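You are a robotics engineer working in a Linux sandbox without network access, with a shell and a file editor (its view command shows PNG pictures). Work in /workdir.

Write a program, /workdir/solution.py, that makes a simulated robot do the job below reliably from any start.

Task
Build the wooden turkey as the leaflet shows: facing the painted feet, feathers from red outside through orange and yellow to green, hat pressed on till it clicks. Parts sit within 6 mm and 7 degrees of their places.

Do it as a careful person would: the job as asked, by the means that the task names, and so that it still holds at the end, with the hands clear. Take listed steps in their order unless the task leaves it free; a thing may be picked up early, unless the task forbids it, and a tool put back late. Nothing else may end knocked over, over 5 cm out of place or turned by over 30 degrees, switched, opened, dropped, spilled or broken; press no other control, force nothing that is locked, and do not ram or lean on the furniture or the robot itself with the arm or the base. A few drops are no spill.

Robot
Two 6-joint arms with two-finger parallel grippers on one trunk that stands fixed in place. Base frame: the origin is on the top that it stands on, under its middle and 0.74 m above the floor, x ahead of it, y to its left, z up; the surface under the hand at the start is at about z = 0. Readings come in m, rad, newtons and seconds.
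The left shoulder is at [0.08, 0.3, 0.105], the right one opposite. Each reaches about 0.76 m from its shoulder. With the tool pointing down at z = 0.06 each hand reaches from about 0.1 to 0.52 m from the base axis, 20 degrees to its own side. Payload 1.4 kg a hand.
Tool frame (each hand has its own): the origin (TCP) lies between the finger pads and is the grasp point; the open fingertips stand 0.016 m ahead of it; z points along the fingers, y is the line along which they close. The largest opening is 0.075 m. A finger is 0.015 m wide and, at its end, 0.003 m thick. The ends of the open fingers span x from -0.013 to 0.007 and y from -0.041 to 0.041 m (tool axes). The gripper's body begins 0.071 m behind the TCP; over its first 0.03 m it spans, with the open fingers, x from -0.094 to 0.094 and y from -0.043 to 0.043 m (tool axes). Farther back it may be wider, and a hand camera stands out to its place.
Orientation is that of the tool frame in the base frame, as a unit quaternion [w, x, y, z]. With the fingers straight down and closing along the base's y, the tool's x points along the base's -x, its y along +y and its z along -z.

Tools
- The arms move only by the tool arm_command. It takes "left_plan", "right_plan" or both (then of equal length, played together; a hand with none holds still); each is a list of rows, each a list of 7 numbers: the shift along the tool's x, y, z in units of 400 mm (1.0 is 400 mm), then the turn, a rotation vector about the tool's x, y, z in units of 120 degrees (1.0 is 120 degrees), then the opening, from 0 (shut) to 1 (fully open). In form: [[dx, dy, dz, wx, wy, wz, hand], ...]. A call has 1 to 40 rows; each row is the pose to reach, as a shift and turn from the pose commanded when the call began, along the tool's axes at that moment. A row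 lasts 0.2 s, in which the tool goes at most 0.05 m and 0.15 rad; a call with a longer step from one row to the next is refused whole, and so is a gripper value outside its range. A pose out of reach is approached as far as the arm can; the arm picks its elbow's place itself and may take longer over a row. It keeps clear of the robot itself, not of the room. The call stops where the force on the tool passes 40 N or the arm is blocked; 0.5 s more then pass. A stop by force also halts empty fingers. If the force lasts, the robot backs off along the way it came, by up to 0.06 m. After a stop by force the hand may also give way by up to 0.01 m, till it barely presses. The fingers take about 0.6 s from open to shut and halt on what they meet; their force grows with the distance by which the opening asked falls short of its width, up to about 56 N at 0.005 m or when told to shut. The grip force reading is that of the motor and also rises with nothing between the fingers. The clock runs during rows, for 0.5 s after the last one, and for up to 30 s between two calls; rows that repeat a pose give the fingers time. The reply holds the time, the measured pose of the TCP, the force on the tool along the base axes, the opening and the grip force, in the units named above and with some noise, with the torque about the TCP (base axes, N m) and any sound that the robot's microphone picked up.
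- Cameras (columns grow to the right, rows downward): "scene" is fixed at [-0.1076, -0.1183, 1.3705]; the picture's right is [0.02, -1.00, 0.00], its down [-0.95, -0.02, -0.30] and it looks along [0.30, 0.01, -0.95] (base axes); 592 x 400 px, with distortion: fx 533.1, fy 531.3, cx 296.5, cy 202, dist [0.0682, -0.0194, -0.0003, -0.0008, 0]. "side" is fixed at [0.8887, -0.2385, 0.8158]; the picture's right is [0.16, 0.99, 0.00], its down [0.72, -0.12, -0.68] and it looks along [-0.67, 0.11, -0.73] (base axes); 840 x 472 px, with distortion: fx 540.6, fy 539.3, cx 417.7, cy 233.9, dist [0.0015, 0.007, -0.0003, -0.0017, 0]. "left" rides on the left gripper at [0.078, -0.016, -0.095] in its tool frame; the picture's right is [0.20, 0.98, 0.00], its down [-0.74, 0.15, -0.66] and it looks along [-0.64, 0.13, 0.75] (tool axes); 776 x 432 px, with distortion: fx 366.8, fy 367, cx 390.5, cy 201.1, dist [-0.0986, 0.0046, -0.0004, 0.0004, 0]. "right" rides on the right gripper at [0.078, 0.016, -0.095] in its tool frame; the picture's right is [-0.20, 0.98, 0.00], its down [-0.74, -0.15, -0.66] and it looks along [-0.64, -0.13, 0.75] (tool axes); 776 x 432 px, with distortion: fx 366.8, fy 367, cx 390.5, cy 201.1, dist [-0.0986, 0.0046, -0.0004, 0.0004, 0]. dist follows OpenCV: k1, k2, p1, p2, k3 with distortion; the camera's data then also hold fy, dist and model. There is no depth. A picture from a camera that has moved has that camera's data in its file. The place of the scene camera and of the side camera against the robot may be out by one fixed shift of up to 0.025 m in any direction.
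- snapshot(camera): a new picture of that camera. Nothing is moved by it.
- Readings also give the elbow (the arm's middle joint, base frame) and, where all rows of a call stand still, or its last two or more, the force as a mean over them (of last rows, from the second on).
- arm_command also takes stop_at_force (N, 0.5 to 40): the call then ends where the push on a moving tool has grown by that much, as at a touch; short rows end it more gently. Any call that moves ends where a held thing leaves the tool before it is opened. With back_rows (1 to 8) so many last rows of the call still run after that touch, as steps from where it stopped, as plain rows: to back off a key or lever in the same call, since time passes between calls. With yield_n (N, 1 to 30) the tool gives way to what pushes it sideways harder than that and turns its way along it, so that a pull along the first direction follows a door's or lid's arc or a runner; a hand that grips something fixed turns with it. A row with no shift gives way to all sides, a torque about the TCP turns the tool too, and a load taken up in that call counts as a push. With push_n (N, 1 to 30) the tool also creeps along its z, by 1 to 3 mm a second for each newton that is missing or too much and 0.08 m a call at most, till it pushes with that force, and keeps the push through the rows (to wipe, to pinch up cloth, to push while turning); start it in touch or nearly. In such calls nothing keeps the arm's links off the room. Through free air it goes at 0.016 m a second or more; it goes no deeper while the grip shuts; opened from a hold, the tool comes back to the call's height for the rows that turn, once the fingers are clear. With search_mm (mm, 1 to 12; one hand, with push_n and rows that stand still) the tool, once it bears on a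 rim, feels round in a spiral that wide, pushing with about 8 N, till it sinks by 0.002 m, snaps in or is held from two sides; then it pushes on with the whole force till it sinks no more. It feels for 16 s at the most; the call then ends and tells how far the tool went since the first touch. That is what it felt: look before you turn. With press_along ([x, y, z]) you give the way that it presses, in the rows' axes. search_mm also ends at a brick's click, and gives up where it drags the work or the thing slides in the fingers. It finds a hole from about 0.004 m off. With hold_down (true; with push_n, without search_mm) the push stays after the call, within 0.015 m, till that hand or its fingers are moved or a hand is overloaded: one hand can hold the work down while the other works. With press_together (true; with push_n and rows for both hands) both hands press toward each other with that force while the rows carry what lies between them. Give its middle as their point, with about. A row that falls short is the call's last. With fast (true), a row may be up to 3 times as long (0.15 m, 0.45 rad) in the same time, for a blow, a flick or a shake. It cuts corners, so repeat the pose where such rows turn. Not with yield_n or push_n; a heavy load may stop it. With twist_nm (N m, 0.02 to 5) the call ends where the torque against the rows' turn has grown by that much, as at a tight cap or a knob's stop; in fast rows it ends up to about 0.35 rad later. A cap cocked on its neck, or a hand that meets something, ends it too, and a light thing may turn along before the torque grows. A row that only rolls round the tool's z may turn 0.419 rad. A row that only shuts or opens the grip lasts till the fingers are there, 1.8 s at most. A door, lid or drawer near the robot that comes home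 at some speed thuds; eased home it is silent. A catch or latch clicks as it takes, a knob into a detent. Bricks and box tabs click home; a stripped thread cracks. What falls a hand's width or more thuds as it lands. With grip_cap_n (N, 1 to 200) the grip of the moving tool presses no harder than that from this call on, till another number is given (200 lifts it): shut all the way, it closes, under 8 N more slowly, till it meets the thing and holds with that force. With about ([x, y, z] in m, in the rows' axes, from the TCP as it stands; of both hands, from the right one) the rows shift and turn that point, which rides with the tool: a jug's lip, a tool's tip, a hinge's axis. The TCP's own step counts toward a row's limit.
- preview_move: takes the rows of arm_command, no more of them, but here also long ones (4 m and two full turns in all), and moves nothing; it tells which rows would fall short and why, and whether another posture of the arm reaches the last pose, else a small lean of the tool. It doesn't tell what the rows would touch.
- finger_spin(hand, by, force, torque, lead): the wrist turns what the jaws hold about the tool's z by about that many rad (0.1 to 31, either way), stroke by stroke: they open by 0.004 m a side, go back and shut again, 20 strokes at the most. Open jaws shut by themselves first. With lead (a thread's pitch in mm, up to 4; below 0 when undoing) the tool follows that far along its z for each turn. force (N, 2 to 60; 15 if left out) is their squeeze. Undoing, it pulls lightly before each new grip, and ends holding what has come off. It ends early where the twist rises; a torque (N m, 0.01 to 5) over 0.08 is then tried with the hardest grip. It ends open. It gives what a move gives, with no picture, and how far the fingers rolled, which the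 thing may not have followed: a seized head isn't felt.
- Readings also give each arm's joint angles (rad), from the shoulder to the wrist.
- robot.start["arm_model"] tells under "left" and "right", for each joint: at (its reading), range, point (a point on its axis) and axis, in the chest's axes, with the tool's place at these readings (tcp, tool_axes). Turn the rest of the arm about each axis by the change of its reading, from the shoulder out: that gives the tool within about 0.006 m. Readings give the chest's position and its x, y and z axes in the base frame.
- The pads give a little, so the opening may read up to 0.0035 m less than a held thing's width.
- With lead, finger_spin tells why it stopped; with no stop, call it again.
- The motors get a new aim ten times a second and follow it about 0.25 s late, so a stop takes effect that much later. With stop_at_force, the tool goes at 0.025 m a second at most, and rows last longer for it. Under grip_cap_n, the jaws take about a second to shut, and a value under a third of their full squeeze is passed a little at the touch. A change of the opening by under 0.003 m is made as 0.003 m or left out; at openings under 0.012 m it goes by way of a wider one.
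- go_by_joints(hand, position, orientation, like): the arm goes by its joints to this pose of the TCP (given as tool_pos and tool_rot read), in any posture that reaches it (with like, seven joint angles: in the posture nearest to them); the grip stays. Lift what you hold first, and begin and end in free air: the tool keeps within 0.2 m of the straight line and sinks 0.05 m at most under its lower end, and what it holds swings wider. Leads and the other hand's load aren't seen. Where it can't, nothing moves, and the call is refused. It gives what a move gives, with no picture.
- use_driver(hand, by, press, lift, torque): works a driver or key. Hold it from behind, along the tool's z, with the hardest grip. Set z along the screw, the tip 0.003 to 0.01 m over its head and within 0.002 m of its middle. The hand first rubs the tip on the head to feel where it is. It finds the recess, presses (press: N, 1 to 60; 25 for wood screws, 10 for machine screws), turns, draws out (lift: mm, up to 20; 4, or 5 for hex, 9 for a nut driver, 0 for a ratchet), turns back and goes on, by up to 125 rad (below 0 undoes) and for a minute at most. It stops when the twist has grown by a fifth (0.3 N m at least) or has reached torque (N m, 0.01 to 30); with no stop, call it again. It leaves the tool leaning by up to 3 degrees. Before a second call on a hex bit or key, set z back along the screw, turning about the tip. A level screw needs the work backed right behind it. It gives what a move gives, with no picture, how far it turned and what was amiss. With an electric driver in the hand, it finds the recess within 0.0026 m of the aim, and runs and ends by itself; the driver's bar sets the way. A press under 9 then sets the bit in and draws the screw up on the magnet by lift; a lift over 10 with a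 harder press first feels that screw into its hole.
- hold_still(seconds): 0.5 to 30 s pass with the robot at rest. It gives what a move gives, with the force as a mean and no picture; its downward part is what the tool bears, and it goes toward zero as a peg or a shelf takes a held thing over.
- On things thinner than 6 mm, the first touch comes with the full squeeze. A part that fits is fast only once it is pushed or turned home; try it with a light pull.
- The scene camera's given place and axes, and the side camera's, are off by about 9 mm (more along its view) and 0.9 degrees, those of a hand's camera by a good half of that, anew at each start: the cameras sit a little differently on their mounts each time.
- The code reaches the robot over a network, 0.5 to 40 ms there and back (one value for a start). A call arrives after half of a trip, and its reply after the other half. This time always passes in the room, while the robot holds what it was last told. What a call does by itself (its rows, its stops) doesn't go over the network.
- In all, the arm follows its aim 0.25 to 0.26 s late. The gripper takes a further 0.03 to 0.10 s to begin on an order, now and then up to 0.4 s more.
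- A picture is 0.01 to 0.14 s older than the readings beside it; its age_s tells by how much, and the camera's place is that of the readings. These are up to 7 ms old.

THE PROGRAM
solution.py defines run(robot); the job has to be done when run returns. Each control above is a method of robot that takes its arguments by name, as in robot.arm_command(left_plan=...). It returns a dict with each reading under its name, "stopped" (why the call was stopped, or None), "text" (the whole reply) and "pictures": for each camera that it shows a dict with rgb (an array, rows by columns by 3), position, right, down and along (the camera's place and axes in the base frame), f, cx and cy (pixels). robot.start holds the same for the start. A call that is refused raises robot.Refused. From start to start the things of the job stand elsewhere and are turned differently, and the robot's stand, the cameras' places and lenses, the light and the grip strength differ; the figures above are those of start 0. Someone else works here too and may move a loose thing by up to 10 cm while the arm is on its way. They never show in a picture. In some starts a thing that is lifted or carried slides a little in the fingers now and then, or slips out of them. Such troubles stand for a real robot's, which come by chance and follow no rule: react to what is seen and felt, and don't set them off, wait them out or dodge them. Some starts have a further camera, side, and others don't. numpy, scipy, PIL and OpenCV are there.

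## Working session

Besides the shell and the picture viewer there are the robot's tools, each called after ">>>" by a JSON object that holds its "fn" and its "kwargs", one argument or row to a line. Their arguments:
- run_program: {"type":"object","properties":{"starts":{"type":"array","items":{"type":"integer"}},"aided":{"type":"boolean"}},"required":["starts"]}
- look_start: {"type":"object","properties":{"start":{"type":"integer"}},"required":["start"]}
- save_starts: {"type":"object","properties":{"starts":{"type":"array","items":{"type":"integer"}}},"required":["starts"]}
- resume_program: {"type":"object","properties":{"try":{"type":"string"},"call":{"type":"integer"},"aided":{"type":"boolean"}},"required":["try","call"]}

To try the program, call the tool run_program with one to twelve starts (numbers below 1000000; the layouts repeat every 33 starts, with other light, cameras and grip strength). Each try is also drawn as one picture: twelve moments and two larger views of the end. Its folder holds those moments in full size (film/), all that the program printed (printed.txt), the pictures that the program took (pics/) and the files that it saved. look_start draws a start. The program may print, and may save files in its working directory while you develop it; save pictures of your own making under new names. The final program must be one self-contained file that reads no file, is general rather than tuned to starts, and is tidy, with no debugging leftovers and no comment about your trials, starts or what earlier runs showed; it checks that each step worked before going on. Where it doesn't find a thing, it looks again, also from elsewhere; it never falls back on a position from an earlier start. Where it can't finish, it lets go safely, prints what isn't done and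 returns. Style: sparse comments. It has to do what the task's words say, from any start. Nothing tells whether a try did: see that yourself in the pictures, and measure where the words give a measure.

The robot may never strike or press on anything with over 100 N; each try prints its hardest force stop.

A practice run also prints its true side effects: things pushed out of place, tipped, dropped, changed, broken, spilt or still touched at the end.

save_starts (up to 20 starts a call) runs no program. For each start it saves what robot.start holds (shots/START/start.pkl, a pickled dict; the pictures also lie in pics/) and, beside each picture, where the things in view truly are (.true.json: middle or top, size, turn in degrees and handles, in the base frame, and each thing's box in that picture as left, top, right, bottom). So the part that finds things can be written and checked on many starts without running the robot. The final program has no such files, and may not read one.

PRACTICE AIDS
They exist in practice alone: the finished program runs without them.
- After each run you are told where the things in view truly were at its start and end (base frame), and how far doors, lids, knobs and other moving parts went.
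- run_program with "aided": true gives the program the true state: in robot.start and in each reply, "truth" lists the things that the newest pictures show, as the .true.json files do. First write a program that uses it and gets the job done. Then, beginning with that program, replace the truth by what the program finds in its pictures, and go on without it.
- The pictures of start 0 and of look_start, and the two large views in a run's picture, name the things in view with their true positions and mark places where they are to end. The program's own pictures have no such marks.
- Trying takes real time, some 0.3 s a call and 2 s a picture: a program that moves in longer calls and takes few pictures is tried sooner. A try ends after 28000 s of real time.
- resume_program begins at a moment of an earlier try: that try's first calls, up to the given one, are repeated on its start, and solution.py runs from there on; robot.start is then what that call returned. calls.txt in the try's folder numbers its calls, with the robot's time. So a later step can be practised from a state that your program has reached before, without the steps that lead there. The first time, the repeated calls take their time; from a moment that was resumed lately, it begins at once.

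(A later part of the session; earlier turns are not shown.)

>>> {"fn": "run_program", "kwargs": {
  "starts": [84,86,87,88,89,90,99,100,101,102]
}}

```text
start 84: the program ran to its end; ended at 1031 s after 941 calls; force stops 0; side effects: none; picture: runs/043_start84/film.png
truly, at the start (base frame, m): turkey stand middle [0.241, -0.042, 0.013], turned 4.0 degrees; tail block middle [0.383, -0.301, 0.069], turned -88.0 degrees; turkey body middle [0.451, -0.117, 0.053], turned 159.0 degrees; turkey wing middle [0.232, -0.293, 0.032], turned 92.0 degrees; turkey wing middle [0.237, -0.402, 0.032], turned -88.0 degrees; turkey head middle [0.506, -0.547, 0.009], turned -61.0 degrees; red feather middle [0.343, 0.208, 0.076], turned -109.0 degrees; orange feather middle [0.458, 0.258, 0.076], turned -109.0 degrees; yellow feather middle [0.401, 0.102, 0.076], turned -109.0 degrees; green feather middle [0.361, 0.259, 0.076], turned -109.0 degrees; yellow feather middle [0.437, 0.204, 0.076], turned -109.0 degrees; orange feather middle [0.325, 0.157, 0.076], turned -109.0 degrees; red feather middle [0.419, 0.153, 0.076], turned -109.0 degrees; turkey hat middle [0.211, 0.234, 0.015], turned -164.0 degrees; parts holder middle [0.309, -0.344, 0.013], turned -88.0 degrees; feather holder middle [0.383, 0.194, 0.011], turned -109.0 degrees
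truly, at the end (base frame, m): turkey stand middle [0.241, -0.042, 0.013], turned 4.0 degrees; tail block middle [0.238, 0.003, 0.069], turned 4.0 degrees; turkey body middle [0.243, -0.057, 0.065], turned -175.0 degrees; turkey wing middle [0.303, -0.052, 0.079], turned 5.0 degrees; turkey wing middle [0.183, -0.062, 0.079], turned -175.0 degrees; turkey head middle [0.243, -0.062, 0.148], turned 5.0 degrees; red feather middle [0.326, 0.01, 0.137], turned 4.0 degrees; orange feather middle [0.302, 0.009, 0.158], turned -176.0 degrees; yellow feather middle [0.273, 0.006, 0.172], turned -176.0 degrees; green feather middle [0.238, 0.005, 0.177], turned -175.0 degrees; yellow feather middle [0.203, 0.002, 0.172], turned -176.0 degrees; orange feather middle [0.175, -0.004, 0.158], turned -176.0 degrees; red feather middle [0.15, -0.005, 0.137], turned -176.0 degrees; turkey hat middle [0.243, -0.057, 0.205], turned -8.0 degrees; parts holder middle [0.31, -0.344, 0.013], turned -88.0 degrees; feather holder middle [0.383, 0.194, 0.011], turned -109.0 degrees
head: the head is not as it was thought to be
head: the right arm was stopped: stopped in row 11 (right hand): the held thing left the tool; the commanded pose is now the measured one
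hat: the hat is not as it was thought to be
The turkey is built.

start 86: the program ran to its end; ended at 952 s after 876 calls; force stops 0; side effects: none; picture: runs/043_start86/film.png
truly, at the start (base frame, m): turkey stand middle [0.274, -0.159, 0.013], turned -79.0 degrees; tail block middle [0.414, -0.502, 0.069], turned -89.0 degrees; turkey body middle [0.193, -0.412, 0.053], turned -88.0 degrees; turkey wing middle [0.264, -0.489, 0.032], turned 91.0 degrees; turkey wing middle [0.266, -0.598, 0.032], turned -89.0 degrees; turkey head middle [0.113, -0.529, 0.009], turned -159.0 degrees; red feather middle [0.148, 0.133, 0.076], turned -97.0 degrees; orange feather middle [0.247, 0.202, 0.076], turned -97.0 degrees; yellow feather middle [0.227, 0.042, 0.076], turned -97.0 degrees; green feather middle [0.155, 0.187, 0.076], turned -97.0 degrees; yellow feather middle [0.241, 0.149, 0.076], turned -97.0 degrees; orange feather middle [0.142, 0.079, 0.076], turned -97.0 degrees; red feather middle [0.234, 0.095, 0.076], turned -97.0 degrees; turkey hat middle [0.418, 0.039, 0.015], turned 101.0 degrees; feather holder middle [0.19, 0.128, 0.011], turned -97.0 degrees; turkey leaflet middle [0.604, -0.177, 0.133], turned -83.0 degrees
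truly, at the end (base frame, m): turkey stand middle [0.274, -0.159, 0.013], turned -79.0 degrees; tail block middle [0.318, -0.15, 0.069], turned 101.0 degrees; turkey body middle [0.259, -0.162, 0.065], turned 100.0 degrees; turkey wing middle [0.248, -0.103, 0.079], turned 100.0 degrees; turkey wing middle [0.27, -0.221, 0.079], turned -80.0 degrees; turkey head middle [0.255, -0.163, 0.148], turned -80.0 degrees; red feather middle [0.335, -0.237, 0.137], turned -79.0 degrees; orange feather middle [0.305, -0.088, 0.158], turned -79.0 degrees; yellow feather middle [0.324, -0.184, 0.172], turned -79.0 degrees; green feather middle [0.318, -0.15, 0.177], turned -80.0 degrees; yellow feather middle [0.311, -0.116, 0.172], turned -79.0 degrees; orange feather middle [0.33, -0.213, 0.158], turned -79.0 degrees; red feather middle [0.301, -0.064, 0.137], turned -79.0 degrees; turkey hat middle [0.259, -0.162, 0.205], turned 69.0 degrees; feather holder middle [0.185, 0.101, 0.011], turned -99.0 degrees
red: the red is not as it was thought to be
red: the left arm is held up
orange: the orange is not as it was thought to be
orange: the orange is not as it was thought to be
orange: the orange is not as it was thought to be
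The turkey is built.

start 87: the program ran to its end; ended at 926 s after 901 calls; force stops 0; side effects: none; picture: runs/043_start87/film.png
truly, at the start (base frame, m): turkey stand middle [0.287, -0.127, 0.013], turned -83.0 degrees; tail block middle [0.446, -0.44, 0.069], turned -89.0 degrees; turkey body middle [0.2, -0.541, 0.053], turned 77.0 degrees; turkey wing middle [0.296, -0.428, 0.032], turned 91.0 degrees; turkey wing middle [0.298, -0.537, 0.032], turned -89.0 degrees; turkey head middle [0.173, -0.28, 0.009], turned 91.0 degrees; red feather middle [0.3, 0.17, 0.076], turned -104.0 degrees; orange feather middle [0.407, 0.227, 0.076], turned -104.0 degrees; yellow feather middle [0.368, 0.07, 0.076], turned -104.0 degrees; green feather middle [0.313, 0.222, 0.076], turned -104.0 degrees; yellow feather middle [0.394, 0.174, 0.076], turned -104.0 degrees; orange feather middle [0.287, 0.117, 0.076], turned -104.0 degrees; red feather middle [0.381, 0.122, 0.076], turned -104.0 degrees; turkey hat middle [0.097, 0.0, 0.015], turned 127.0 degrees; feather holder middle [0.341, 0.16, 0.011], turned -104.0 degrees; parts holder middle [0.372, -0.481, 0.013], turned -89.0 degrees
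truly, at the end (base frame, m): turkey stand middle [0.287, -0.127, 0.013], turned -83.0 degrees; tail block middle [0.332, -0.121, 0.069], turned 96.0 degrees; turkey body middle [0.272, -0.128, 0.065], turned -83.0 degrees; turkey wing middle [0.265, -0.068, 0.079], turned 97.0 degrees; turkey wing middle [0.279, -0.188, 0.079], turned -83.0 degrees; turkey head middle [0.267, -0.129, 0.148], turned -83.0 degrees; red feather middle [0.322, -0.034, 0.137], turned -84.0 degrees; orange feather middle [0.338, -0.185, 0.158], turned -84.0 degrees; yellow feather middle [0.335, -0.156, 0.172], turned -84.0 degrees; green feather middle [0.335, -0.121, 0.177], turned -84.0 degrees; yellow feather middle [0.325, -0.087, 0.172], turned -84.0 degrees; orange feather middle [0.324, -0.058, 0.158], turned -84.0 degrees; red feather middle [0.342, -0.209, 0.137], turned -84.0 degrees; turkey hat middle [0.272, -0.128, 0.205], turned -135.0 degrees; feather holder middle [0.341, 0.16, 0.011], turned -104.0 degrees
The turkey is built.

start 88: the program ran to its end; ended at 965 s after 891 calls; force stops 0; side effects: none; picture: runs/043_start88/film.png
truly, at the start (base frame, m): turkey stand middle [0.324, -0.143, 0.013], turned -81.0 degrees; tail block middle [0.339, -0.437, 0.069], turned -69.0 degrees; turkey body middle [0.517, -0.573, 0.053], turned -90.0 degrees; turkey wing middle [0.194, -0.476, 0.032], turned 111.0 degrees; turkey wing middle [0.233, -0.578, 0.032], turned -69.0 degrees; turkey head middle [0.338, -0.317, 0.009], turned -79.0 degrees; red feather middle [0.249, 0.183, 0.076], turned -112.0 degrees; orange feather middle [0.363, 0.224, 0.076], turned -112.0 degrees; yellow feather middle [0.301, 0.075, 0.076], turned -112.0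 degrees; green feather middle [0.27, 0.235, 0.076], turned -112.0 degrees; yellow feather middle [0.343, 0.174, 0.076], turned -112.0 degrees; orange feather middle [0.229, 0.133, 0.076], turned -112.0 degrees; red feather middle [0.322, 0.125, 0.076], turned -112.0 degrees; turkey hat middle [0.082, -0.146, 0.015], turned 118.0 degrees; feather holder middle [0.287, 0.167, 0.011], turned -112.0 degrees; parts holder middle [0.283, -0.501, 0.013], turned -69.0 degrees
truly, at the end (base frame, m): turkey stand middle [0.324, -0.143, 0.013], turned -81.0 degrees; tail block middle [0.368, -0.137, 0.069], turned 99.0 degrees; turkey body middle [0.309, -0.145, 0.065], turned 98.0 degrees; turkey wing middle [0.301, -0.086, 0.079], turned 98.0 degrees; turkey wing middle [0.318, -0.205, 0.079], turned -82.0 degrees; turkey head middle [0.304, -0.146, 0.148], turned -82.0 degrees; red feather middle [0.382, -0.224, 0.137], turned 99.0 degrees; orange feather middle [0.358, -0.074, 0.158], turned 99.0 degrees; yellow feather middle [0.373, -0.171, 0.172], turned 99.0 degrees; green feather middle [0.369, -0.135, 0.177], turned -83.0 degrees; yellow feather middle [0.364, -0.102, 0.172], turned -81.0 degrees; orange feather middle [0.378, -0.2, 0.158], turned -81.0 degrees; red feather middle [0.355, -0.05, 0.137], turned -81.0 degrees; turkey hat middle [0.309, -0.145, 0.205], turned 176.0 degrees; feather holder middle [0.288, 0.168, 0.011], turned -112.0 degrees; parts holder middle [0.283, -0.501, 0.013], turned -69.0 degrees
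hat: the right arm cannot follow the way planned
hat: the right arm cannot follow the way planned
The turkey is built.

start 89: the program ran to its end; ended at 945 s after 849 calls; force stops 0; side effects: none; picture: runs/043_start89/film.png
truly, at the start (base frame, m): turkey stand middle [0.319, -0.166, 0.013], turned 166.0 degrees; tail block middle [0.444, -0.527, 0.069], turned -107.0 degrees; turkey body middle [0.365, -0.706, 0.054], turned 71.0 degrees; turkey wing middle [0.305, -0.468, 0.032], turned 73.0 degrees; turkey wing middle [0.272, -0.572, 0.032], turned -107.0 degrees; turkey head middle [0.169, -0.559, 0.009], turned -113.0 degrees; red feather middle [0.317, 0.059, 0.076], turned -52.0 degrees; orange feather middle [0.339, 0.178, 0.076], turned -52.0 degrees; yellow feather middle [0.438, 0.05, 0.076], turned -52.0 degrees; green feather middle [0.284, 0.101, 0.076], turned -52.0 degrees; yellow feather middle [0.372, 0.135, 0.076], turned -52.0 degrees; orange feather middle [0.35, 0.016, 0.076], turned -52.0 degrees; red feather middle [0.405, 0.092, 0.076], turned -52.0 degrees; turkey hat middle [0.134, -0.36, 0.015], turned 98.0 degrees; turkey leaflet middle [0.621, -0.263, 0.133], turned -90.0 degrees; feather holder middle [0.351, 0.085, 0.011], turned -52.0 degrees
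truly, at the end (base frame, m): turkey stand middle [0.319, -0.166, 0.013], turned 166.0 degrees; tail block middle [0.308, -0.21, 0.069], turned -14.0 degrees; turkey body middle [0.323, -0.151, 0.065], turned 166.0 degrees; turkey wing middle [0.264, -0.137, 0.079], turned 166.0 degrees; turkey wing middle [0.381, -0.165, 0.079], turned -14.0 degrees; turkey head middle [0.323, -0.148, 0.148], turned 166.0 degrees; red feather middle [0.394, -0.23, 0.137], turned 166.0 degrees; orange feather middle [0.246, -0.195, 0.158], turned 166.0 degrees; yellow feather middle [0.342, -0.218, 0.172], turned 166.0 degrees; green feather middle [0.308, -0.21, 0.177], turned 166.0 degrees; yellow feather middle [0.274, -0.201, 0.172], turned -14.0 degrees; orange feather middle [0.37, -0.225, 0.158], turned 166.0 degrees; red feather middle [0.222, -0.189, 0.137], turned 166.0 degrees; turkey hat middle [0.321, -0.155, 0.205], turned -88.0 degrees; feather holder middle [0.351, 0.085, 0.011], turned -52.0 degrees
The turkey is built.

start 90: the program ran to its end; ended at 714 s after 669 calls; force stops 0; side effects: none; picture: runs/043_start90/film.png
truly, at the start (base frame, m): turkey stand middle [0.306, -0.242, 0.013], turned -90.0 degrees; tail block middle [0.392, -0.464, 0.069], turned -91.0 degrees; turkey body middle [0.161, -0.518, 0.053], turned 75.0 degrees; turkey wing middle [0.243, -0.447, 0.032], turned 89.0 degrees; turkey wing middle [0.241, -0.556, 0.032], turned -91.0 degrees; turkey head middle [0.495, -0.515, 0.009], turned -164.0 degrees; red feather middle [0.207, 0.065, 0.076], turned -83.0 degrees; orange feather middle [0.286, 0.156, 0.076], turned -83.0 degrees; yellow feather middle [0.306, -0.005, 0.076], turned -83.0 degrees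; green feather middle [0.2, 0.119, 0.076], turned -83.0 degrees; yellow feather middle [0.293, 0.103, 0.076], turned -83.0 degrees; orange feather middle [0.213, 0.011, 0.076], turned -83.0 degrees; red feather middle [0.299, 0.049, 0.076], turned -83.0 degrees; turkey hat middle [0.125, -0.091, 0.015], turned 48.0 degrees; turkey leaflet middle [0.579, -0.17, 0.133], turned -82.0 degrees; parts holder middle [0.317, -0.503, 0.013], turned -91.0 degrees
truly, at the end (base frame, m): turkey stand middle [0.306, -0.242, 0.013], turned -90.0 degrees; tail block middle [0.351, -0.242, 0.069], turned 90.0 degrees; turkey body middle [0.291, -0.242, 0.065], turned -90.0 degrees; turkey wing middle [0.291, -0.181, 0.079], turned 90.0 degrees; turkey wing middle [0.291, -0.302, 0.079], turned -90.0 degrees; turkey head middle [0.286, -0.242, 0.148], turned -90.0 degrees; red feather middle [0.352, -0.33, 0.137], turned -90.0 degrees; orange feather middle [0.35, -0.178, 0.158], turned -90.0 degrees; yellow feather middle [0.351, -0.207, 0.172], turned -90.0 degrees; green feather middle [0.351, -0.241, 0.177], turned -91.0 degrees; yellow feather middle [0.35, -0.276, 0.172], turned -90.0 degrees; orange feather middle [0.352, -0.306, 0.158], turned -90.0 degrees; red feather middle [0.35, -0.154, 0.137], turned -90.0 degrees; turkey hat middle [0.291, -0.242, 0.205], turned -75.0 degrees; feather holder middle [0.249, 0.071, 0.011], turned -83.0 degrees
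The turkey is built.

start 99: the program ran to its end; ended at 784 s after 686 calls; force stops 0; side effects: none; picture: runs/043_start99/film.png
truly, at the start (base frame, m): turkey stand middle [0.328, -0.109, 0.013], turned 173.0 degrees; tail block middle [0.464, -0.456, 0.069], turned -95.0 degrees; turkey body middle [0.202, -0.429, 0.053], turned 127.0 degrees; turkey wing middle [0.316, -0.429, 0.032], turned 85.0 degrees; turkey wing middle [0.306, -0.537, 0.032], turned -95.0 degrees; turkey head middle [0.15, -0.488, 0.009], turned 29.0 degrees; red feather middle [0.235, 0.199, 0.076], turned -117.0 degrees; orange feather middle [0.351, 0.231, 0.076], turned -117.0 degrees; yellow feather middle [0.279, 0.086, 0.076], turned -117.0 degrees; green feather middle [0.253, 0.244, 0.076], turned -117.0 degrees; yellow feather middle [0.327, 0.183, 0.076], turned -117.0 degrees; orange feather middle [0.21, 0.151, 0.076], turned -117.0 degrees; red feather middle [0.303, 0.134, 0.076], turned -117.0 degrees; turkey hat middle [0.17, -0.149, 0.015], turned 123.0 degrees; feather holder middle [0.272, 0.18, 0.011], turned -117.0 degrees; parts holder middle [0.386, -0.49, 0.013], turned -95.0 degrees
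truly, at the end (base frame, m): turkey stand middle [0.328, -0.109, 0.013], turned 173.0 degrees; tail block middle [0.323, -0.154, 0.069], turned -7.0 degrees; turkey body middle [0.33, -0.094, 0.065], turned 173.0 degrees; turkey wing middle [0.27, -0.087, 0.079], turned 173.0 degrees; turkey wing middle [0.39, -0.101, 0.079], turned -7.0 degrees; turkey head middle [0.33, -0.089, 0.148], turned 173.0 degrees; red feather middle [0.41, -0.164, 0.137], turned 173.0 degrees; orange feather middle [0.259, -0.144, 0.158], turned 173.0 degrees; yellow feather middle [0.357, -0.157, 0.172], turned 173.0 degrees; green feather middle [0.325, -0.153, 0.177], turned 173.0 degrees; yellow feather middle [0.288, -0.148, 0.172], turned 173.0 degrees; orange feather middle [0.386, -0.161, 0.158], turned 173.0 degrees; red feather middle [0.235, -0.142, 0.137], turned 173.0 degrees; turkey hat middle [0.33, -0.094, 0.205], turned 57.0 degrees; feather holder middle [0.273, 0.18, 0.011], turned -117.0 degrees; parts holder middle [0.386, -0.49, 0.013], turned -95.0 degrees
The turkey is built.

start 100: the program ran to its end; ended at 853 s after 753 calls; force stops 0; side effects: none; picture: runs/043_start100/film.png
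truly, at the start (base frame, m): turkey stand middle [0.401, -0.164, 0.013], turned -68.0 degrees; tail block middle [0.513, -0.422, 0.069], turned -92.0 degrees; turkey body middle [0.181, -0.414, 0.053], turned -77.0 degrees; turkey wing middle [0.364, -0.404, 0.032], turned 88.0 degrees; turkey wing middle [0.361, -0.513, 0.032], turned -92.0 degrees; turkey head middle [0.199, -0.618, 0.009], turned 40.0 degrees; red feather middle [0.239, 0.088, 0.076], turned -76.0 degrees; orange feather middle [0.307, 0.188, 0.076], turned -76.0 degrees; yellow feather middle [0.345, 0.031, 0.076], turned -76.0 degrees; green feather middle [0.226, 0.141, 0.076], turned -76.0 degrees; yellow feather middle [0.32, 0.136, 0.076], turned -76.0 degrees; orange feather middle [0.251, 0.036, 0.076], turned -76.0 degrees; red feather middle [0.332, 0.084, 0.076], turned -76.0 degrees; turkey hat middle [0.155, -0.222, 0.015], turned -73.0 degrees; parts holder middle [0.437, -0.46, 0.013], turned -92.0 degrees; feather holder middle [0.28, 0.098, 0.011], turned -76.0 degrees
truly, at the end (base frame, m): turkey stand middle [0.401, -0.164, 0.013], turned -68.0 degrees; tail block middle [0.443, -0.147, 0.069], turned 112.0 degrees; turkey body middle [0.387, -0.17, 0.065], turned -69.0 degrees; turkey wing middle [0.365, -0.114, 0.079], turned 111.0 degrees; turkey wing middle [0.409, -0.226, 0.079], turned -69.0 degrees; turkey head middle [0.383, -0.171, 0.148], turned -69.0 degrees; red feather middle [0.41, -0.066, 0.137], turned 112.0 degrees; orange feather middle [0.466, -0.207, 0.158], turned -68.0 degrees; yellow feather middle [0.454, -0.18, 0.172], turned -68.0 degrees; green feather middle [0.44, -0.148, 0.177], turned -68.0 degrees; yellow feather middle [0.429, -0.116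, 0.172], turned -68.0 degrees; orange feather middle [0.42, -0.088, 0.158], turned -68.0 degrees; red feather middle [0.475, -0.229, 0.137], turned -68.0 degrees; turkey hat middle [0.387, -0.17, 0.205], turned 117.0 degrees; feather holder middle [0.28, 0.098, 0.011], turned -76.0 degrees; parts holder middle [0.437, -0.46, 0.013], turned -92.0 degrees
The turkey is built.

start 101: the program ran to its end; ended at 933 s after 792 calls; force stops 0; side effects: none; picture: runs/043_start101/film.png
truly, at the start (base frame, m): turkey stand middle [0.367, -0.119, 0.013], turned 2.0 degrees; tail block middle [0.445, -0.331, 0.069], turned -90.0 degrees; turkey body middle [0.21, -0.353, 0.053], turned 57.0 degrees; turkey wing middle [0.295, -0.316, 0.032], turned 90.0 degrees; turkey wing middle [0.295, -0.425, 0.032], turned -90.0 degrees; turkey head middle [0.247, -0.545, 0.009], turned -109.0 degrees; red feather middle [0.346, 0.281, 0.076], turned -97.0 degrees; orange feather middle [0.446, 0.35, 0.076], turned -97.0 degrees; yellow feather middle [0.426, 0.189, 0.076], turned -97.0 degrees; green feather middle [0.353, 0.334, 0.076], turned -97.0 degrees; yellow feather middle [0.439, 0.296, 0.076], turned -97.0 degrees; orange feather middle [0.34, 0.227, 0.076], turned -97.0 degrees; red feather middle [0.432, 0.243, 0.076], turned -97.0 degrees; turkey hat middle [0.288, 0.04, 0.015], turned -156.0 degrees; feather holder middle [0.388, 0.275, 0.011], turned -97.0 degrees; parts holder middle [0.37, -0.37, 0.013], turned -90.0 degrees
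truly, at the end (base frame, m): turkey stand middle [0.367, -0.119, 0.013], turned 2.0 degrees; tail block middle [0.366, -0.074, 0.069], turned 2.0 degrees; turkey body middle [0.367, -0.134, 0.065], turned 1.0 degrees; turkey wing middle [0.428, -0.132, 0.079], turned 1.0 degrees; turkey wing middle [0.307, -0.135, 0.079], turned -179.0 degrees; turkey head middle [0.367, -0.137, 0.148], turned 1.0 degrees; red feather middle [0.454, -0.07, 0.137], turned -178.0 degrees; orange feather middle [0.429, -0.072, 0.158], turned -178.0 degrees; yellow feather middle [0.4, -0.07, 0.172], turned -178.0 degrees; green feather middle [0.366, -0.074, 0.177], turned -176.0 degrees; yellow feather middle [0.331, -0.075, 0.172], turned -178.0 degrees; orange feather middle [0.302, -0.074, 0.158], turned -178.0 degrees; red feather middle [0.277, -0.076, 0.137], turned -178.0 degrees; turkey hat middle [0.367, -0.129, 0.205], turned -139.0 degrees; parts holder middle [0.37, -0.37, 0.013], turned -90.0 degrees; feather holder middle [0.389, 0.275, 0.011], turned -97.0 degrees
The turkey is built.

start 102: the program ran to its end; ended at 893 s after 833 calls; force stops 0; side effects: none; picture: runs/043_start102/film.png
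truly, at the start (base frame, m): turkey stand middle [0.241, -0.159, 0.013], turned -87.0 degrees; tail block middle [0.494, -0.496, 0.069], turned -91.0 degrees; turkey body middle [0.255, -0.371, 0.053], turned 13.0 degrees; turkey wing middle [0.344, -0.48, 0.032], turned 89.0 degrees; turkey wing middle [0.343, -0.589, 0.032], turned -91.0 degrees; turkey head middle [0.108, -0.463, 0.009], turned 7.0 degrees; red feather middle [0.324, 0.114, 0.076], turned -102.0 degrees; orange feather middle [0.429, 0.174, 0.076], turned -102.0 degrees; yellow feather middle [0.396, 0.016, 0.076], turned -102.0 degrees; green feather middle [0.336, 0.167, 0.076], turned -102.0 degrees; yellow feather middle [0.418, 0.122, 0.076], turned -102.0 degrees; orange feather middle [0.313, 0.061, 0.076], turned -102.0 degrees; red feather middle [0.407, 0.069, 0.076], turned -102.0 degrees; turkey hat middle [0.407, -0.095, 0.015], turned -127.0 degrees; feather holder middle [0.366, 0.105, 0.011], turned -102.0 degrees; parts holder middle [0.418, -0.535, 0.013], turned -91.0 degrees
truly, at the end (base frame, m): turkey stand middle [0.241, -0.159, 0.013], turned -87.0 degrees; tail block middle [0.286, -0.157, 0.069], turned 93.0 degrees; turkey body middle [0.226, -0.16, 0.065], turned 93.0 degrees; turkey wing middle [0.224, -0.099, 0.079], turned 93.0 degrees; turkey wing middle [0.229, -0.22, 0.079], turned -87.0 degrees; turkey head middle [0.221, -0.16, 0.148], turned -87.0 degrees; red feather middle [0.282, -0.069, 0.137], turned -87.0 degrees; orange feather middle [0.289, -0.221, 0.158], turned -87.0 degrees; yellow feather middle [0.288, -0.192, 0.172], turned -87.0 degrees; green feather middle [0.287, -0.157, 0.177], turned -89.0 degrees; yellow feather middle [0.282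, -0.123, 0.172], turned -87.0 degrees; orange feather middle [0.281, -0.094, 0.158], turned -87.0 degrees; red feather middle [0.29, -0.245, 0.137], turned -87.0 degrees; turkey hat middle [0.226, -0.16, 0.205], turned -153.0 degrees; feather holder middle [0.366, 0.105, 0.011], turned -102.0 degrees
The turkey is built.
```

```bash
cd /workdir; cp solution.py /workdir/fallback_043.py; ls runs/043_start86 | head -20; ls dev; cat runs/043_start86/printed.txt; grep -n "" runs/043_start86/calls.txt | sed -n 1,5p
```

```text
calls.txt
film
film.png
pics
printed.txt
solution.py
005_start16.png
005_start4.png
F.pkl
G.pkl
L
M
M.pkl
P.pkl
S
__pycache__
a.png
b.png
ba.py
build
c.png
cal_009_start0_left.pkl
cal_009_start0_right.pkl
cal_009_start5_left.pkl
cal_009_start5_right.pkl
cams.pkl
cams2.pkl
col.pkl
col.py
col2.py
d.png
dbg.py
dv.py
ed.py
ex.py
f1.py
fit.py
g1.py
g2.py
j1.py
j2.py
j3.py
j4.py
j5.py
j6.py
j7.py
k0.py
k1.py
k10.py
k2.py
k3.py
k4.py
k5.py
k6.py
k7.py
k8.py
k9.py
m0.png
m1.png
m2.png
misses.py
mont.py
o1.txt
o2.txt
o_00516_0.png
o_00516_1.png
o_00516_10.png
o_00516_11.png
o_00516_12.png
o_00516_13.png
o_00516_14.png
o_00516_15.png
o_00516_16.png
o_00516_17.png
o_00516_18.png
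o_00516_19.png
o_00516_2.png
o_00516_20.png
o_00516_21.png
o_00516_22.png
o_00516_23.png
o_00516_24.png
o_00516_25.png
o_00516_26.png
o_00516_27.png
o_00516_3.png
o_00516_4.png
o_00516_5.png
o_00516_6.png
o_00516_7.png
o_00516_8.png
o_00516_9.png
o_0054_0.png
o_0054_1.png
o_0054_2.png
o_0054_3.png
o_0054_4.png
o_0054_5.png
o_0054_6.png
o_0054_7.png
o_0054_8.png
o_0054_9.png
o_00716_11.png
o_00716_12.png
o_00716_13.png
o_00716_14.png
o_00716_15.png
o_00716_17.png
o_00716_19.png
o_00716_20.png
o_00716_21.png
o_00716_22.png
o_00716_23.png
o_00716_5.png
o_00716_6.png
o_00716_7.png
o_00716_9.png
old_kit.py
p1.py
p2.py
p3.py
p4.py
p5.py
pkit.py
q1.py
r1.py
r2.py
s1.py
sim.py
slides.py
stub
t1.py
t2.py
t3.py
t4.py
t5.py
t6.py
topview.py
tr.py
tr_.py
u1.py
u2.py
u3.py
u4.py
u5.py
w1.py
red: the red is not as it was thought to be
red: the left arm is held up
orange: the orange is not as it was thought to be
orange: the orange is not as it was thought to be
orange: the orange is not as it was thought to be
The turkey is built.
1:1 0.9 s go_by_joints
2:2 0.9 s preview_move
3:3 3.5 s arm_command
4:4 4.2 s go_by_joints
5:5 4.2 s preview_move
```

```bash
cd /workdir; cat dev/dbg.py; cat src/i_pilot.py
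```

```text
"""dev-only wrappers: logging, overlays, recording"""
import sys; sys.path.insert(0,'/workdir/src'); sys.path.insert(0,'/workdir/dev')
from k_job import *
import k_job,pickle,time,os,traceback,functools
from dv import overlay,compare,tname
np.set_printoptions(precision=1,suppress=True,linewidth=250)
LOG=open('log.txt','a')
def log(*a): print(*a,file=LOG,flush=True)
class Rob:
    def __init__(s,robot,n=0): s.r=robot; s.start=robot.start; s.Refused=robot.Refused; s.n=n; s.rec=[]; s.t0=time.time(); s.spent=0; s.truth=robot.start.get('truth')
    def __getattr__(s,name):
        f=getattr(s.r,name)
        def call(**kw):
            t=time.time(); s.n+=1
            try: out=f(**kw)
            except s.Refused as e: log('  REFUSED',s.n,name,str(e)[:400]); s.rec.append((s.n,name,kw,e.args)); raise
            s.spent+=time.time()-t
            if name=='preview_move':
                if 'every row' not in out['text']: log('  PREVIEW',out['text'][:300])
            elif name!='snapshot':
                extra=[l for l in out['text'].split('\n') if not l.startswith(('stops so far','left_','right_','chest','t:','left joints allow','right joints allow'))]
                if out['stopped'] or extra: log('  REPLY',s.n,out['stopped'],'|',' / '.join(extra)[:400])
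            rec=dict(out)
            if name=='snapshot': rec['pictures']={c:dict(p,rgb=cv2.imencode('.png',p['rgb'])[1]) for c,p in out['pictures'].items()}
            else: rec.pop('pictures',None)
            s.rec.append((s.n,name,kw,rec))
            if name=='snapshot' and out.get('truth'): s.truth=out['truth']
            return out
        return call
class Dbg(Builder):
    pics=True
    def look(s,camera,*a,**k):
        s.world.last={}
        old={t:(t.parent,t.local,t.found) for t in s.world.things}
        v=super().look(camera,*a,**k); n=s.robot.n
        for t,(p,T,f) in old.items():
            if f and p is t.parent and not isinstance(p,Thing) and t.name!='leaflet' and s.surveyed and strayed(T,t.local,t,4 if p else 6,6 if t.name!='hat' else 900): log(f'  SHIFT {n} {t.name} {"in hand" if p else "on table"}',(apply(t.local,t.shape.middle)-apply(T,t.shape.middle))*1000,f'{math.degrees(gap(T,t.local)[1]):.0f}deg')
        log(f'  look {n} {camera}',' '.join(f"{t.name}{'+' if r else '-' if r is False else '?'}{s.world.last[t]}" for t,r in s.seen.items() if s.world.last.get(t) and (not r or isinstance(t.parent,Arm) or s.world.last[t].count('(')>1 and int(s.world.last[t][1:].split('/')[0])<62)),f'[{sum(bool(r) for r in s.seen.values())} seen]')
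        if s.pics: cv2.imwrite(f'v{n:04d}_{camera}.jpg',overlay(s.world,v,1.5),[1,80])
        return v
    def carry_out(s,step):
        log(f'=== step {s.steps.index(step)} {step.name} call {s.robot.n} t={s.reply["t"]} real {time.time()-s.robot.t0:.0f}'); s.save(f'{s.robot.n}')
        try: return super().carry_out(step)
        except (Mishap,s.robot.Refused) as e: log('!!! MISHAP call',s.robot.n,e); raise
        except Exception: log(traceback.format_exc()); raise
    def recover(s,trouble=None):
        log(f' > recover call {s.robot.n}',[(t.name,t.misses,t.found) for t in s.world.things if t.misses or not t.found]); s.save(f'{s.robot.n}r')
        try: return super().recover(trouble)
        except (Mishap,s.robot.Refused) as e: log('!!! MISHAP in recover call',s.robot.n,e); raise
        except Exception: log(traceback.format_exc()); raise
    def save(s,tag):
        r=s.robot; s.robot=None; rep=s.reply; s.reply={k:v for k,v in rep.items() if k!='pictures'}
        pickle.dump(s,open(f'state_{tag}.pkl','wb'),protocol=5) if False else Pk(open(f'state_{tag}.pkl','wb')).dump(s); s.robot=r; s.reply=rep
REG={}
for n,k in KINDS.items():
    REG['k'+n]=k; REG['s'+n]=k.shape
IDS={id(v):k for k,v in REG.items()}
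class Pk(pickle.Pickler):
    def persistent_id(s,o): return IDS.get(id(o))
class Un(pickle.Unpickler):
    def persistent_load(s,k): return REG[k]
def hd(h): return f'{h.hand} at {h.grasp.pose[:3,3]*1000} z{(h.grasp.pose[:3,2]*10).round()} w{h.grasp.width*1000:.0f} open{h.opening*1000:.0f} cost{h.cost:.1f}'
def traced(name,fmt):
    f=getattr(Builder,name,None)
    if f is None: return
    def g(s,*a,**k):
        log(f' > {name} call {s.robot.n}',fmt(s,*a,**k)); return f(s,*a,**k)
    setattr(Dbg,name,g)
traced('pick',lambda s,t,h:f'{t.name} {t.middle()*1000} {hd(h)} {t.tints if t.name in FEATHERS else ""}')
traced('hand_over',lambda s,t,m:f'{t.name} to {hd(m.taker)} site {m.site[:3,3]*1000}')
traced('seat',lambda s,st,h:f'{st.name} {hd(h)}')
traced('hunt',lambda s,*a:str([t.name for t in s.world.things if not t.found]))
traced('confirm',lambda s,ts,*a,**k:str([t.name for t in ts]))
traced('press',lambda s,h,l,f:f'{f} F {s.reply.get(h+"_wrist_force")}')
for n in ('set_down','measure_in_hand','nudge','let_go','finish','overview'): traced(n,lambda s,*a,**k:'')
_tip=Seating.tip
def tip(s):
    o=_tip(s); b=s.builder; thing=s.thing
    R=(inv(s.step.pose())@thing.pose())[:3,:3]; R=min((R@t[:3,:3] for t in thing.kind.turns),key=lambda r:-np.trace(r))
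    log(f'    tip call {b.robot.n}',o*1000,'rot',np.degrees(rotvec(R)),'sd',np.sqrt(np.diag(s.tip_doubt()))*1000,'F',b.reply.get(s.hand+'_wrist_force'))
    return o
Seating.tip=tip
_ch=Seating.call_helper
def call_helper(s): log(f' > helper_view call {s.builder.robot.n}'); _ch(s)
Seating.call_helper=call_helper
_sr=Builder.set_right
def set_right(s,step):
    if step.part() and not s.done(step): log(f'!!! MISHAP set_right {step.name} call {s.robot.n} standout {step.part().standout()*1000:.1f}')
    _sr(s,step)
Dbg.set_right=set_right
def shortfall(s,hand,goal,axis):
    o=Builder.shortfall(s,hand,goal,axis); log(f'    shortfall call {s.robot.n} {o*1000:.1f} F',s.reply.get(hand+'_wrist_force')); return o
Dbg.shortfall=shortfall
_fit=World.fit
def fit(s,view,thing):
    f=_fit(s,view,thing)
    if not hasattr(s,'last'): s.last={}
    if f.size>=10: s.last[thing]=s.last.get(thing,'')+f'({f.support*100:.0f}/{f.painted*100:.0f},{f.size:.0f},s{f.stray:.0f},x{f.surprise:.0f})'
    return f
World.fit=fit
_find=Finder.find
def find(s,thing,*a,**k):
    old=thing.middle() if thing.found else None; r=_find(s,thing,*a,**k)
    if r and (old is not None or s.view.name in HANDS or getattr(s.world,'surveyed',0)): log(f'  FOUND {thing.name} in {s.view.name} at',thing.middle()*1000,'z',thing.pose()[:3,2],'in',getattr(thing.parent,'name',None),'was',None if old is None else old*1000)
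    return r
Finder.find=find
_cf=World.check_face
def check_face(s,view,head):
    v=head.face_votes; T=head.pose(); _cf(s,view,head)
    if gap(T,head.pose())[1]>1: log('    face FLIPPED')
    elif head.face_votes<v: log('    face vote AGAINST',head.face_votes)
World.check_face=check_face
_so=World.sort_feathers
def sort_feathers(s):
    n=[t.name for t in s.things]; _so(s)
    if n!=[t.name for t in s.things]: log('  RENAMED',[(a,t.name,t.found,t.tints) for a,t in zip(n,s.things) if a!=t.name])
World.sort_feathers=sort_feathers
def report(b,truth):
    out,W=compare(b.world,truth)
    log('missing',[t.name for t in b.world.things if not t.found],' '.join(f'{t.name}{e[0]}{e[1]:.1f},{e[2]:.1f}' for t,e in out.items() if np.abs(e[0]).max()>2.5 or abs(e[1])>3 or abs(e[2])>3))
def dump(b): pickle.dump(dict(start=b.robot.start,rec=b.robot.rec),open('rec.pkl','wb'))
def load(run,call):
    import glob
    b=Un(open((glob.glob(f'/workdir/runs/{run}/state_{call}.pkl')+glob.glob(f'/workdir/runs/{run}*/state_{call}.pkl'))[0],'rb')).load()
    b.surveyed=True
    for t in b.world.things: t.__dict__.setdefault('looks',0); t.__dict__.setdefault('ill_fitting',False)
    return b
def resume(robot,run,call):
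    b=load(run,call); b.robot=Rob(robot,int(str(call).rstrip('r')))
    if run<'033': b.lead={h:np.array([-FRICTION,FRICTION]) for h in HANDS}
    return b
_sf=World.see_fingers
def see_fingers(s,view,arm):
    before=inv(s.cameras[view.name].pose())@arm.pose(); f=_sf(s,view,arm)
    if f.size: log(f'    fingers {arm.hand} in {view.name} ({f.support*100:.0f}/{f.painted*100:.0f},{f.size:.0f},s{f.stray:.0f},x{f.surprise:.0f}) moved',unstep(inv(before)@inv(s.cameras[view.name].pose())@arm.pose())*1000)
    return f
World.see_fingers=see_fingers
def follow(s,hand,legs,pace,touching=False):
    arm=s.arms[hand]; todo=getattr(s,'drops',None)
    if todo and arm.held and pace>0.012 and s.steps.index(s.open_steps()[0]) in todo:
        todo.remove(s.steps.index(s.open_steps()[0])); Q=np.concatenate(legs); k=max(2,int(len(Q)*np.random.uniform(0,0.9)))
        Builder.follow(s,hand,[Q[:k]],pace); log(f'  DROPPING {arm.held.name} call {s.robot.n} at',arm.held.middle()*1000)
        s.set_fingers(hand,arm.width+0.03); s.send(hand,[s.aim[hand]]*2); s.set_fingers(hand,0)
    return Builder.follow(s,hand,legs,pace,touching)
Dbg.follow=follow
def whole(robot,state=None,limit=None,drop=0):
    b=resume(robot,*state) if state else Dbg(Rob(robot))
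    try:
        if not state:
            try: b.survey()
            except (Mishap,robot.Refused) as e: log('!!! MISHAP in survey',e)
            log('survey done; missing',[t.name for t in b.world.things if not t.found]); b.world.surveyed=1
        elif str(state[1]).endswith('r'):
            try: b.recover()
            except Mishap: pass
        if limit: b.steps=b.steps[:limit]
        b.drops={k for k in range(1,13) if np.random.rand()<drop}
        b.build()
        while drop and b.open_steps() and b.open_steps()[0].name not in('tail','body'):
            st=b.open_steps()[0]; log('!!! MISHAP GIVEN UP',st.name); print('GIVEN UP',st.name); b.steps.remove(st); b.drops=set(); b.build()
        b.finish()
    except Exception: log(traceback.format_exc())
    for s in b.steps:
        t=s.part()
        if t: log('END',s.name,f'{np.linalg.norm(t.middle()-apply(s.pose(),t.shape.middle))*1000:.1f}mm {math.degrees(min(gap(t.local@u,s.socket)[1] for u in t.kind.turns)):.1f}deg')
        else: log('END',s.name,'NOT DONE')
    for s in b.steps: s.__dict__.pop('part',None)
    b.save(f'{b.robot.n}'); dump(b); log('time',round(time.time()-b.robot.t0),round(b.robot.spent),b.robot.n,b.reply['t'],'click',b.clicked)
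def picture(run,call):
    import glob
    rec=pickle.load(open(glob.glob(f'/workdir/runs/{run}*/rec.pkl')[0],'rb'))['rec']
    n,name,kw,out=next(r for r in rec if r[0]==call); c=kw['camera']; p=out['pictures'][c]
    return c,dict(p,rgb=cv2.imdecode(p['rgb'],1))
from h_plan import *

# ---------------------------------------------------------------- moving and looking

FRICTION = np.array([6.5, 3, 3, 12, 12, 10]) / 1000
FRICTION_PER_TORQUE = np.array([0, 2.1, 2.8, 4, 6, 0]) / 1000


class Mishap(Exception):
    """A step did not work and has to be planned anew."""


class NoWay(Mishap):
    """No free path was found; nothing has been touched."""


class Barred(Mishap):
    """The robot would not go through a pose."""

    def __init__(self, hand, T):
        super().__init__(f"the {hand} arm cannot follow the way planned")
        self.angles = inverse(hand, T)[0]


class Pilot:
    """Moves the arms and keeps the world up to date."""

    def __init__(self, robot):
        self.robot, self.world = robot, World(robot.start)
        self.arms, self.reply = self.world.arms, robot.start
        self.aim, self.seen, self.clicked = dict.fromkeys(HANDS), {}, False
        self.grip = {hand: min(1.0, arm.width / OPENING) for hand, arm in self.arms.items()}
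        self.lead = {hand: np.array([-FRICTION, FRICTION]) for hand in HANDS}

    def look(self, camera, only=None):
        view = self.world.view_of(camera, self.robot.snapshot(camera=camera)["pictures"][camera])
        self.seen = self.world.observe(view, only)
        return view

    def sees(self, thing, cameras):
        """True where one of the cameras sees the thing, False where it is missed, None where they cannot tell."""
        results = []
        for camera in cameras:
            self.look(camera)
            results.append(self.seen[thing])
        return any(results) or (False if False in results else None)

    def took(self, reply):
        self.reply = reply
        self.clicked |= bool(re.search(r"heard:.*(snap|click)", reply["text"]))
        self.world.take_readings(reply)

    def know_aim(self, hand):
        """Rows count from the commanded pose, which stops and presses change: set it anew."""
        if self.aim[hand] is None:
            self.aim[hand] = T = forward(hand, self.arms[hand].q)
            self.took(self.robot.go_by_joints(hand=hand, position=T[:3, 3].tolist(),
                                              orientation=np.roll(Rotation.from_matrix(T[:3, :3]).as_quat(), 1).tolist()))

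    def send(self, hand, poses):
        """Command these poses, one a row. Raises Mishap where the robot cannot follow them or is stopped."""
        while len(poses):
            count = next((i for i, T in enumerate(poses[:40]) if gap(self.aim[hand], T)[1] > 2.8), 40)
            steps = np.array([unstep(inv(self.aim[hand]) @ T) for T in poses[:count]]) / ([0.4] * 3 + [rad(120)] * 3)
            rows = {hand + "_plan": [row + [self.grip[hand]] for row in steps.tolist()]}
            short = re.search(r"fall short: row (\d+)", self.robot.preview_move(**rows)["text"])
            if short:
                raise Barred(hand, poses[min(int(short[1]), count) - 1])
            self.took(self.robot.arm_command(**rows))
            self.aim[hand], poses = poses[:count][-1], poses[count:]
            if self.reply["stopped"] or "out of reach" in self.reply["text"]:
                self.aim[hand] = None
                raise Mishap(f"the {hand} arm was stopped: {self.reply['stopped'] or 'out of reach'}")
            for arm in self.arms.values():
                if arm.emptied():
                    raise Mishap(f"the {arm.held.name} has slipped out of the fingers")

    def commands(self, hand, Q):
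        """Joint commands for a run of true angles, ahead of them by each joint's friction and the load's pull."""
        arm = self.arms[hand]
        load = arm.held.kind.mass if arm.held else 0
        way, anchor, run, out = np.zeros(6), arm.angles(), np.zeros(6), []
        for q, following, frames in zip(Q, np.vstack([Q[1:], Q[-1:]]), link_frames(hand, Q)):
            change = np.where(np.abs(following - anchor) > 0.0015, following - anchor, 0)
            run = np.where(change * way < 0, change, run + change)
            way, anchor = np.sign(run), anchor + change
            lead = np.where(way == 0, self.lead[hand].mean(0), self.lead[hand][(way > 0).astype(int), range(6)])
            torque = gravity_torques(frames, load)
            lead += way * FRICTION_PER_TORQUE * np.abs(torque)
            reading = q - arm.bend(torque) - arm.slack_after(way, torque)
            out.append(reading + lead - (torque - gravity_torques(frames)) / STIFFNESS)
        return np.clip(out, Q_LOW + 0.003, Q_HIGH - 0.003), reading, run

    def paced(self, hand, commands, pace):
        """Poses along a run of joint commands, at most pace apart."""
        poses = forward(hand, np.concatenate([np.linspace(a, b, 6)[1:] for a, b in zip(
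            [inverse(hand, self.aim[hand])[0], *commands], commands)]))
        out, last = [], self.aim[hand]
        for T, following in zip(poses, poses[1:]):
            distance, angle = gap(last, following)
            if distance > pace or angle > min(0.14, 4.5 * pace):
                out.append(last := T)
        return out + [poses[-1]]

    def follow(self, hand, legs, pace, touching=False):
        """Go along runs of true joint angles, pausing between them. In free air, learn the friction from how far they trail."""
        self.know_aim(hand)
        arm, begin = self.arms[hand], self.aim[hand]
        commands, expected, run = self.commands(hand, np.concatenate(legs))
        poses = []
        for leg in np.split(commands, np.cumsum([len(leg) for leg in legs])[:-1]):
            poses += self.paced(hand, leg, pace)
            poses.append(poses[-1])
            self.aim[hand] = poses[-1]
        self.aim[hand] = begin
        self.send(hand, poses)
        clean = (run != 0) & (commands[-1] > Q_LOW + 0.004) & (commands[-1] < Q_HIGH - 0.004)
        if touching:
            return
        if gap(arm.pose(), arm.frames(legs[-1][-1])[6])[0] > 0.026:
            self.retrace(hand, [begin] + poses)
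            raise Mishap(f"the {hand} arm is held up")
        for j in np.flatnonzero(clean) if pace < 0.008 else ():
            self.lead[hand][int(run[j] > 0), j] += 0.3 * np.clip(expected[j] - arm.q[j], -0.012, 0.012)

    def retrace(self, hand, poses):
        """Go back along these commanded poses till the hand is well short of where it met something."""
        reached = forward(hand, self.arms[hand].q)
        distances = np.array([gap(T, reached)[0] for T in poses])
        before = np.flatnonzero(distances[:distances.argmin()] > 0.05)
        self.send(hand, poses[before[-1] if len(before) else 0:][::-1])
        for thing in self.world.known():
            thing.misses += np.linalg.norm(thing.middle() - reached[:3, 3]) < 0.25 and not isinstance(thing.parent, Arm)

    def travel(self, hand, goal):
        """Go to true joint angles through free space."""
        barred = []
        for margin, growth in ((0.022, 0.12), (0.022, 0.06), (0.016, 0.06), (0.016, 0.03), (0.012, 0.015), (0.009, 0.005)):
            corners = Space(self.world, hand).path(goal, margin, growth, barred)
            try:
                if corners:
                    return self.follow(hand, [between(a, b, 0.008) for a, b in zip(corners, corners[1:])], 1.7 * margin)
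            except Barred as refusal:
                barred.append(refusal.angles + self.arms[hand].errors[:6])
        raise NoWay(f"no free way for the {hand} arm")

    def visit(self, hand, goal):
        """Travel to a goal if there is one and a way to it."""
        try:
            if goal is not None:
                self.travel(hand, goal)
        except NoWay:
            return False
        return goal is not None

    def angles_for(self, hand, T, allowance=0.04):
        q, room = self.arms[hand].solve(T)
        if np.min(room) < -allowance:
            raise Mishap(f"a pose is out of the {hand} arm's reach")
        return q

    def slide(self, hand, *goals, pace=0.01, touching=False, roughly=False):
        """Go through true poses in straight lines; roughly: as nearly as the joints allow."""
        poses = [self.arms[hand].pose()]
        for goal in goals:
            start = poses[-1]
            distance, angle = gap(start, goal)
            poses += [blend(start, goal, s) for s in np.linspace(0, 1, int(max(distance, 0.2 * angle) / 0.002) + 2)[1:]]
        self.follow(hand, [self.angles_for(hand, np.array(poses), 0.12 if roughly else 0.04)], pace, touching)

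    def press(self, hand, line, force):
        """Push down the z axis of line, with each joint commanded ahead by just its share, so that nothing is levered aside."""
        arm = self.arms[hand]
        torques = joint_loads(arm.frames(), line[:3, 3], -force * line[:3, 2])
        goal = np.clip(arm.q + torques / STIFFNESS + self.lead[hand].mean(0), Q_LOW + 0.003, Q_HIGH - 0.003)
        self.know_aim(hand)
        poses = self.paced(hand, np.linspace(inverse(hand, self.aim[hand])[0], goal, 6)[1:], 0.006)
        self.send(hand, poses + poses[-1:] * 2)

    def relax(self, hand):
        """Stop pressing on whatever the hand touches."""
        self.aim[hand] = None
        self.know_aim(hand)

    def set_fingers(self, hand, width):
        self.know_aim(hand)
        grip = float(np.clip(width / OPENING, 0, 1))
        if abs(grip - self.grip[hand]) > 0.01:
            self.grip[hand] = grip
            self.send(hand, [self.aim[hand]] * 3)

    def ready_fingers(self, hand, width):
        """Set an empty hand's opening, first going clear if the fingers would come near anything."""
        if Space(self.world, hand).of_arm(self.arms[hand].angles()[None], width)[0] < 0.004:
            self.park(hand)
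        self.set_fingers(hand, width)

    def park(self, hand, posture=PARKED):
        if sweep(self.arms[hand].angles() - posture) > 0.05:
            self.travel(hand, posture)

    def withdraw(self, hand):
        """Go to a waiting posture in which the gripper is well away from all things."""
        rests = Space(self.world, other_hand(hand)).rests
        things = [(SLAB, np.eye(4), 0)] + [(t.shape, t.pose(), 0) for t in self.world.known()]
        self.park(hand, rests[clearance(slackened(self.arms[hand].shapes(rests))[:8], things, 0.12).argmax()])

    def make_way(self, hand, *poses):
        """Put the other arm out of the way of this one, as it stands and as it will stand at these poses."""
        space = Space(self.world, hand)
        apart = space.from_rests(np.array([space.arm.angles()] + [space.arm.solve(T)[0] for T in poses]), 0.07).min(1)
        self.park(space.other.hand, space.rests[np.argmax(apart - 0.01 * sweep(space.rests - space.other.angles()))])

    def viewpoint(self, hand, target, near, far, merit=None):
        """True joint angles from which the hand's camera sees a point, best by merit(sight lines), or None."""
        world, arm, rng, count = self.world, self.arms[hand], self.world.rng, 4000
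        sight = unit(rng.normal(size=(count, 3)))
        sight[:, 2] = -np.abs(sight[:, 2])
        distance = rng.uniform(near, far, count)
        ray = unit(np.column_stack([rng.uniform(-0.35, 0.35, count), rng.uniform(-0.3, -0.12, count), np.ones(count)]))
        axes = []
        for z, y in ((sight, rng.normal(size=(count, 3))), (ray, Y)):
            x = unit(np.cross(y, z))
            axes.append(np.stack([x, np.cross(z, x), z], -1))
        C = np.tile(np.eye(4), (count, 1, 1))
        C[:, :3, :3], C[:, :3, 3] = axes[0] @ np.swapaxes(axes[1], 1, 2), target - sight * distance[:, None]
        Q, room = arm.solve(C @ inv(world.cameras[hand].local))
        cost = distance / near + 0.7 * sweep(Q - arm.angles()) - (merit(sight) if merit else -sight[:, 2])
        order = [k for k in np.argsort(cost) if room[k] > 0.1][:120]
        if not order:
            return None
        space = Space(world, hand)
        free = (space.at(Q[order]) > 0.022) & (space.from_other(Q[order], 0.07) > 0.06)
        solids = [(s, T) for s, T in world.scene(hand, C=np.eye(4)) if not any(s is own and np.allclose(T, U) for own, U in arm.shapes())]
        for k in np.array(order)[free]:
            to_camera = inv(C[k])
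            P = apply(to_camera, target + np.vstack([np.eye(3), -np.eye(3)]) * 0.008)
            if (cast(P / P[:, 2:], [(s, to_camera @ T) for s, T in solids])[0] > P[:, 2] - 0.03).all():
                return Q[k]
        return None
```

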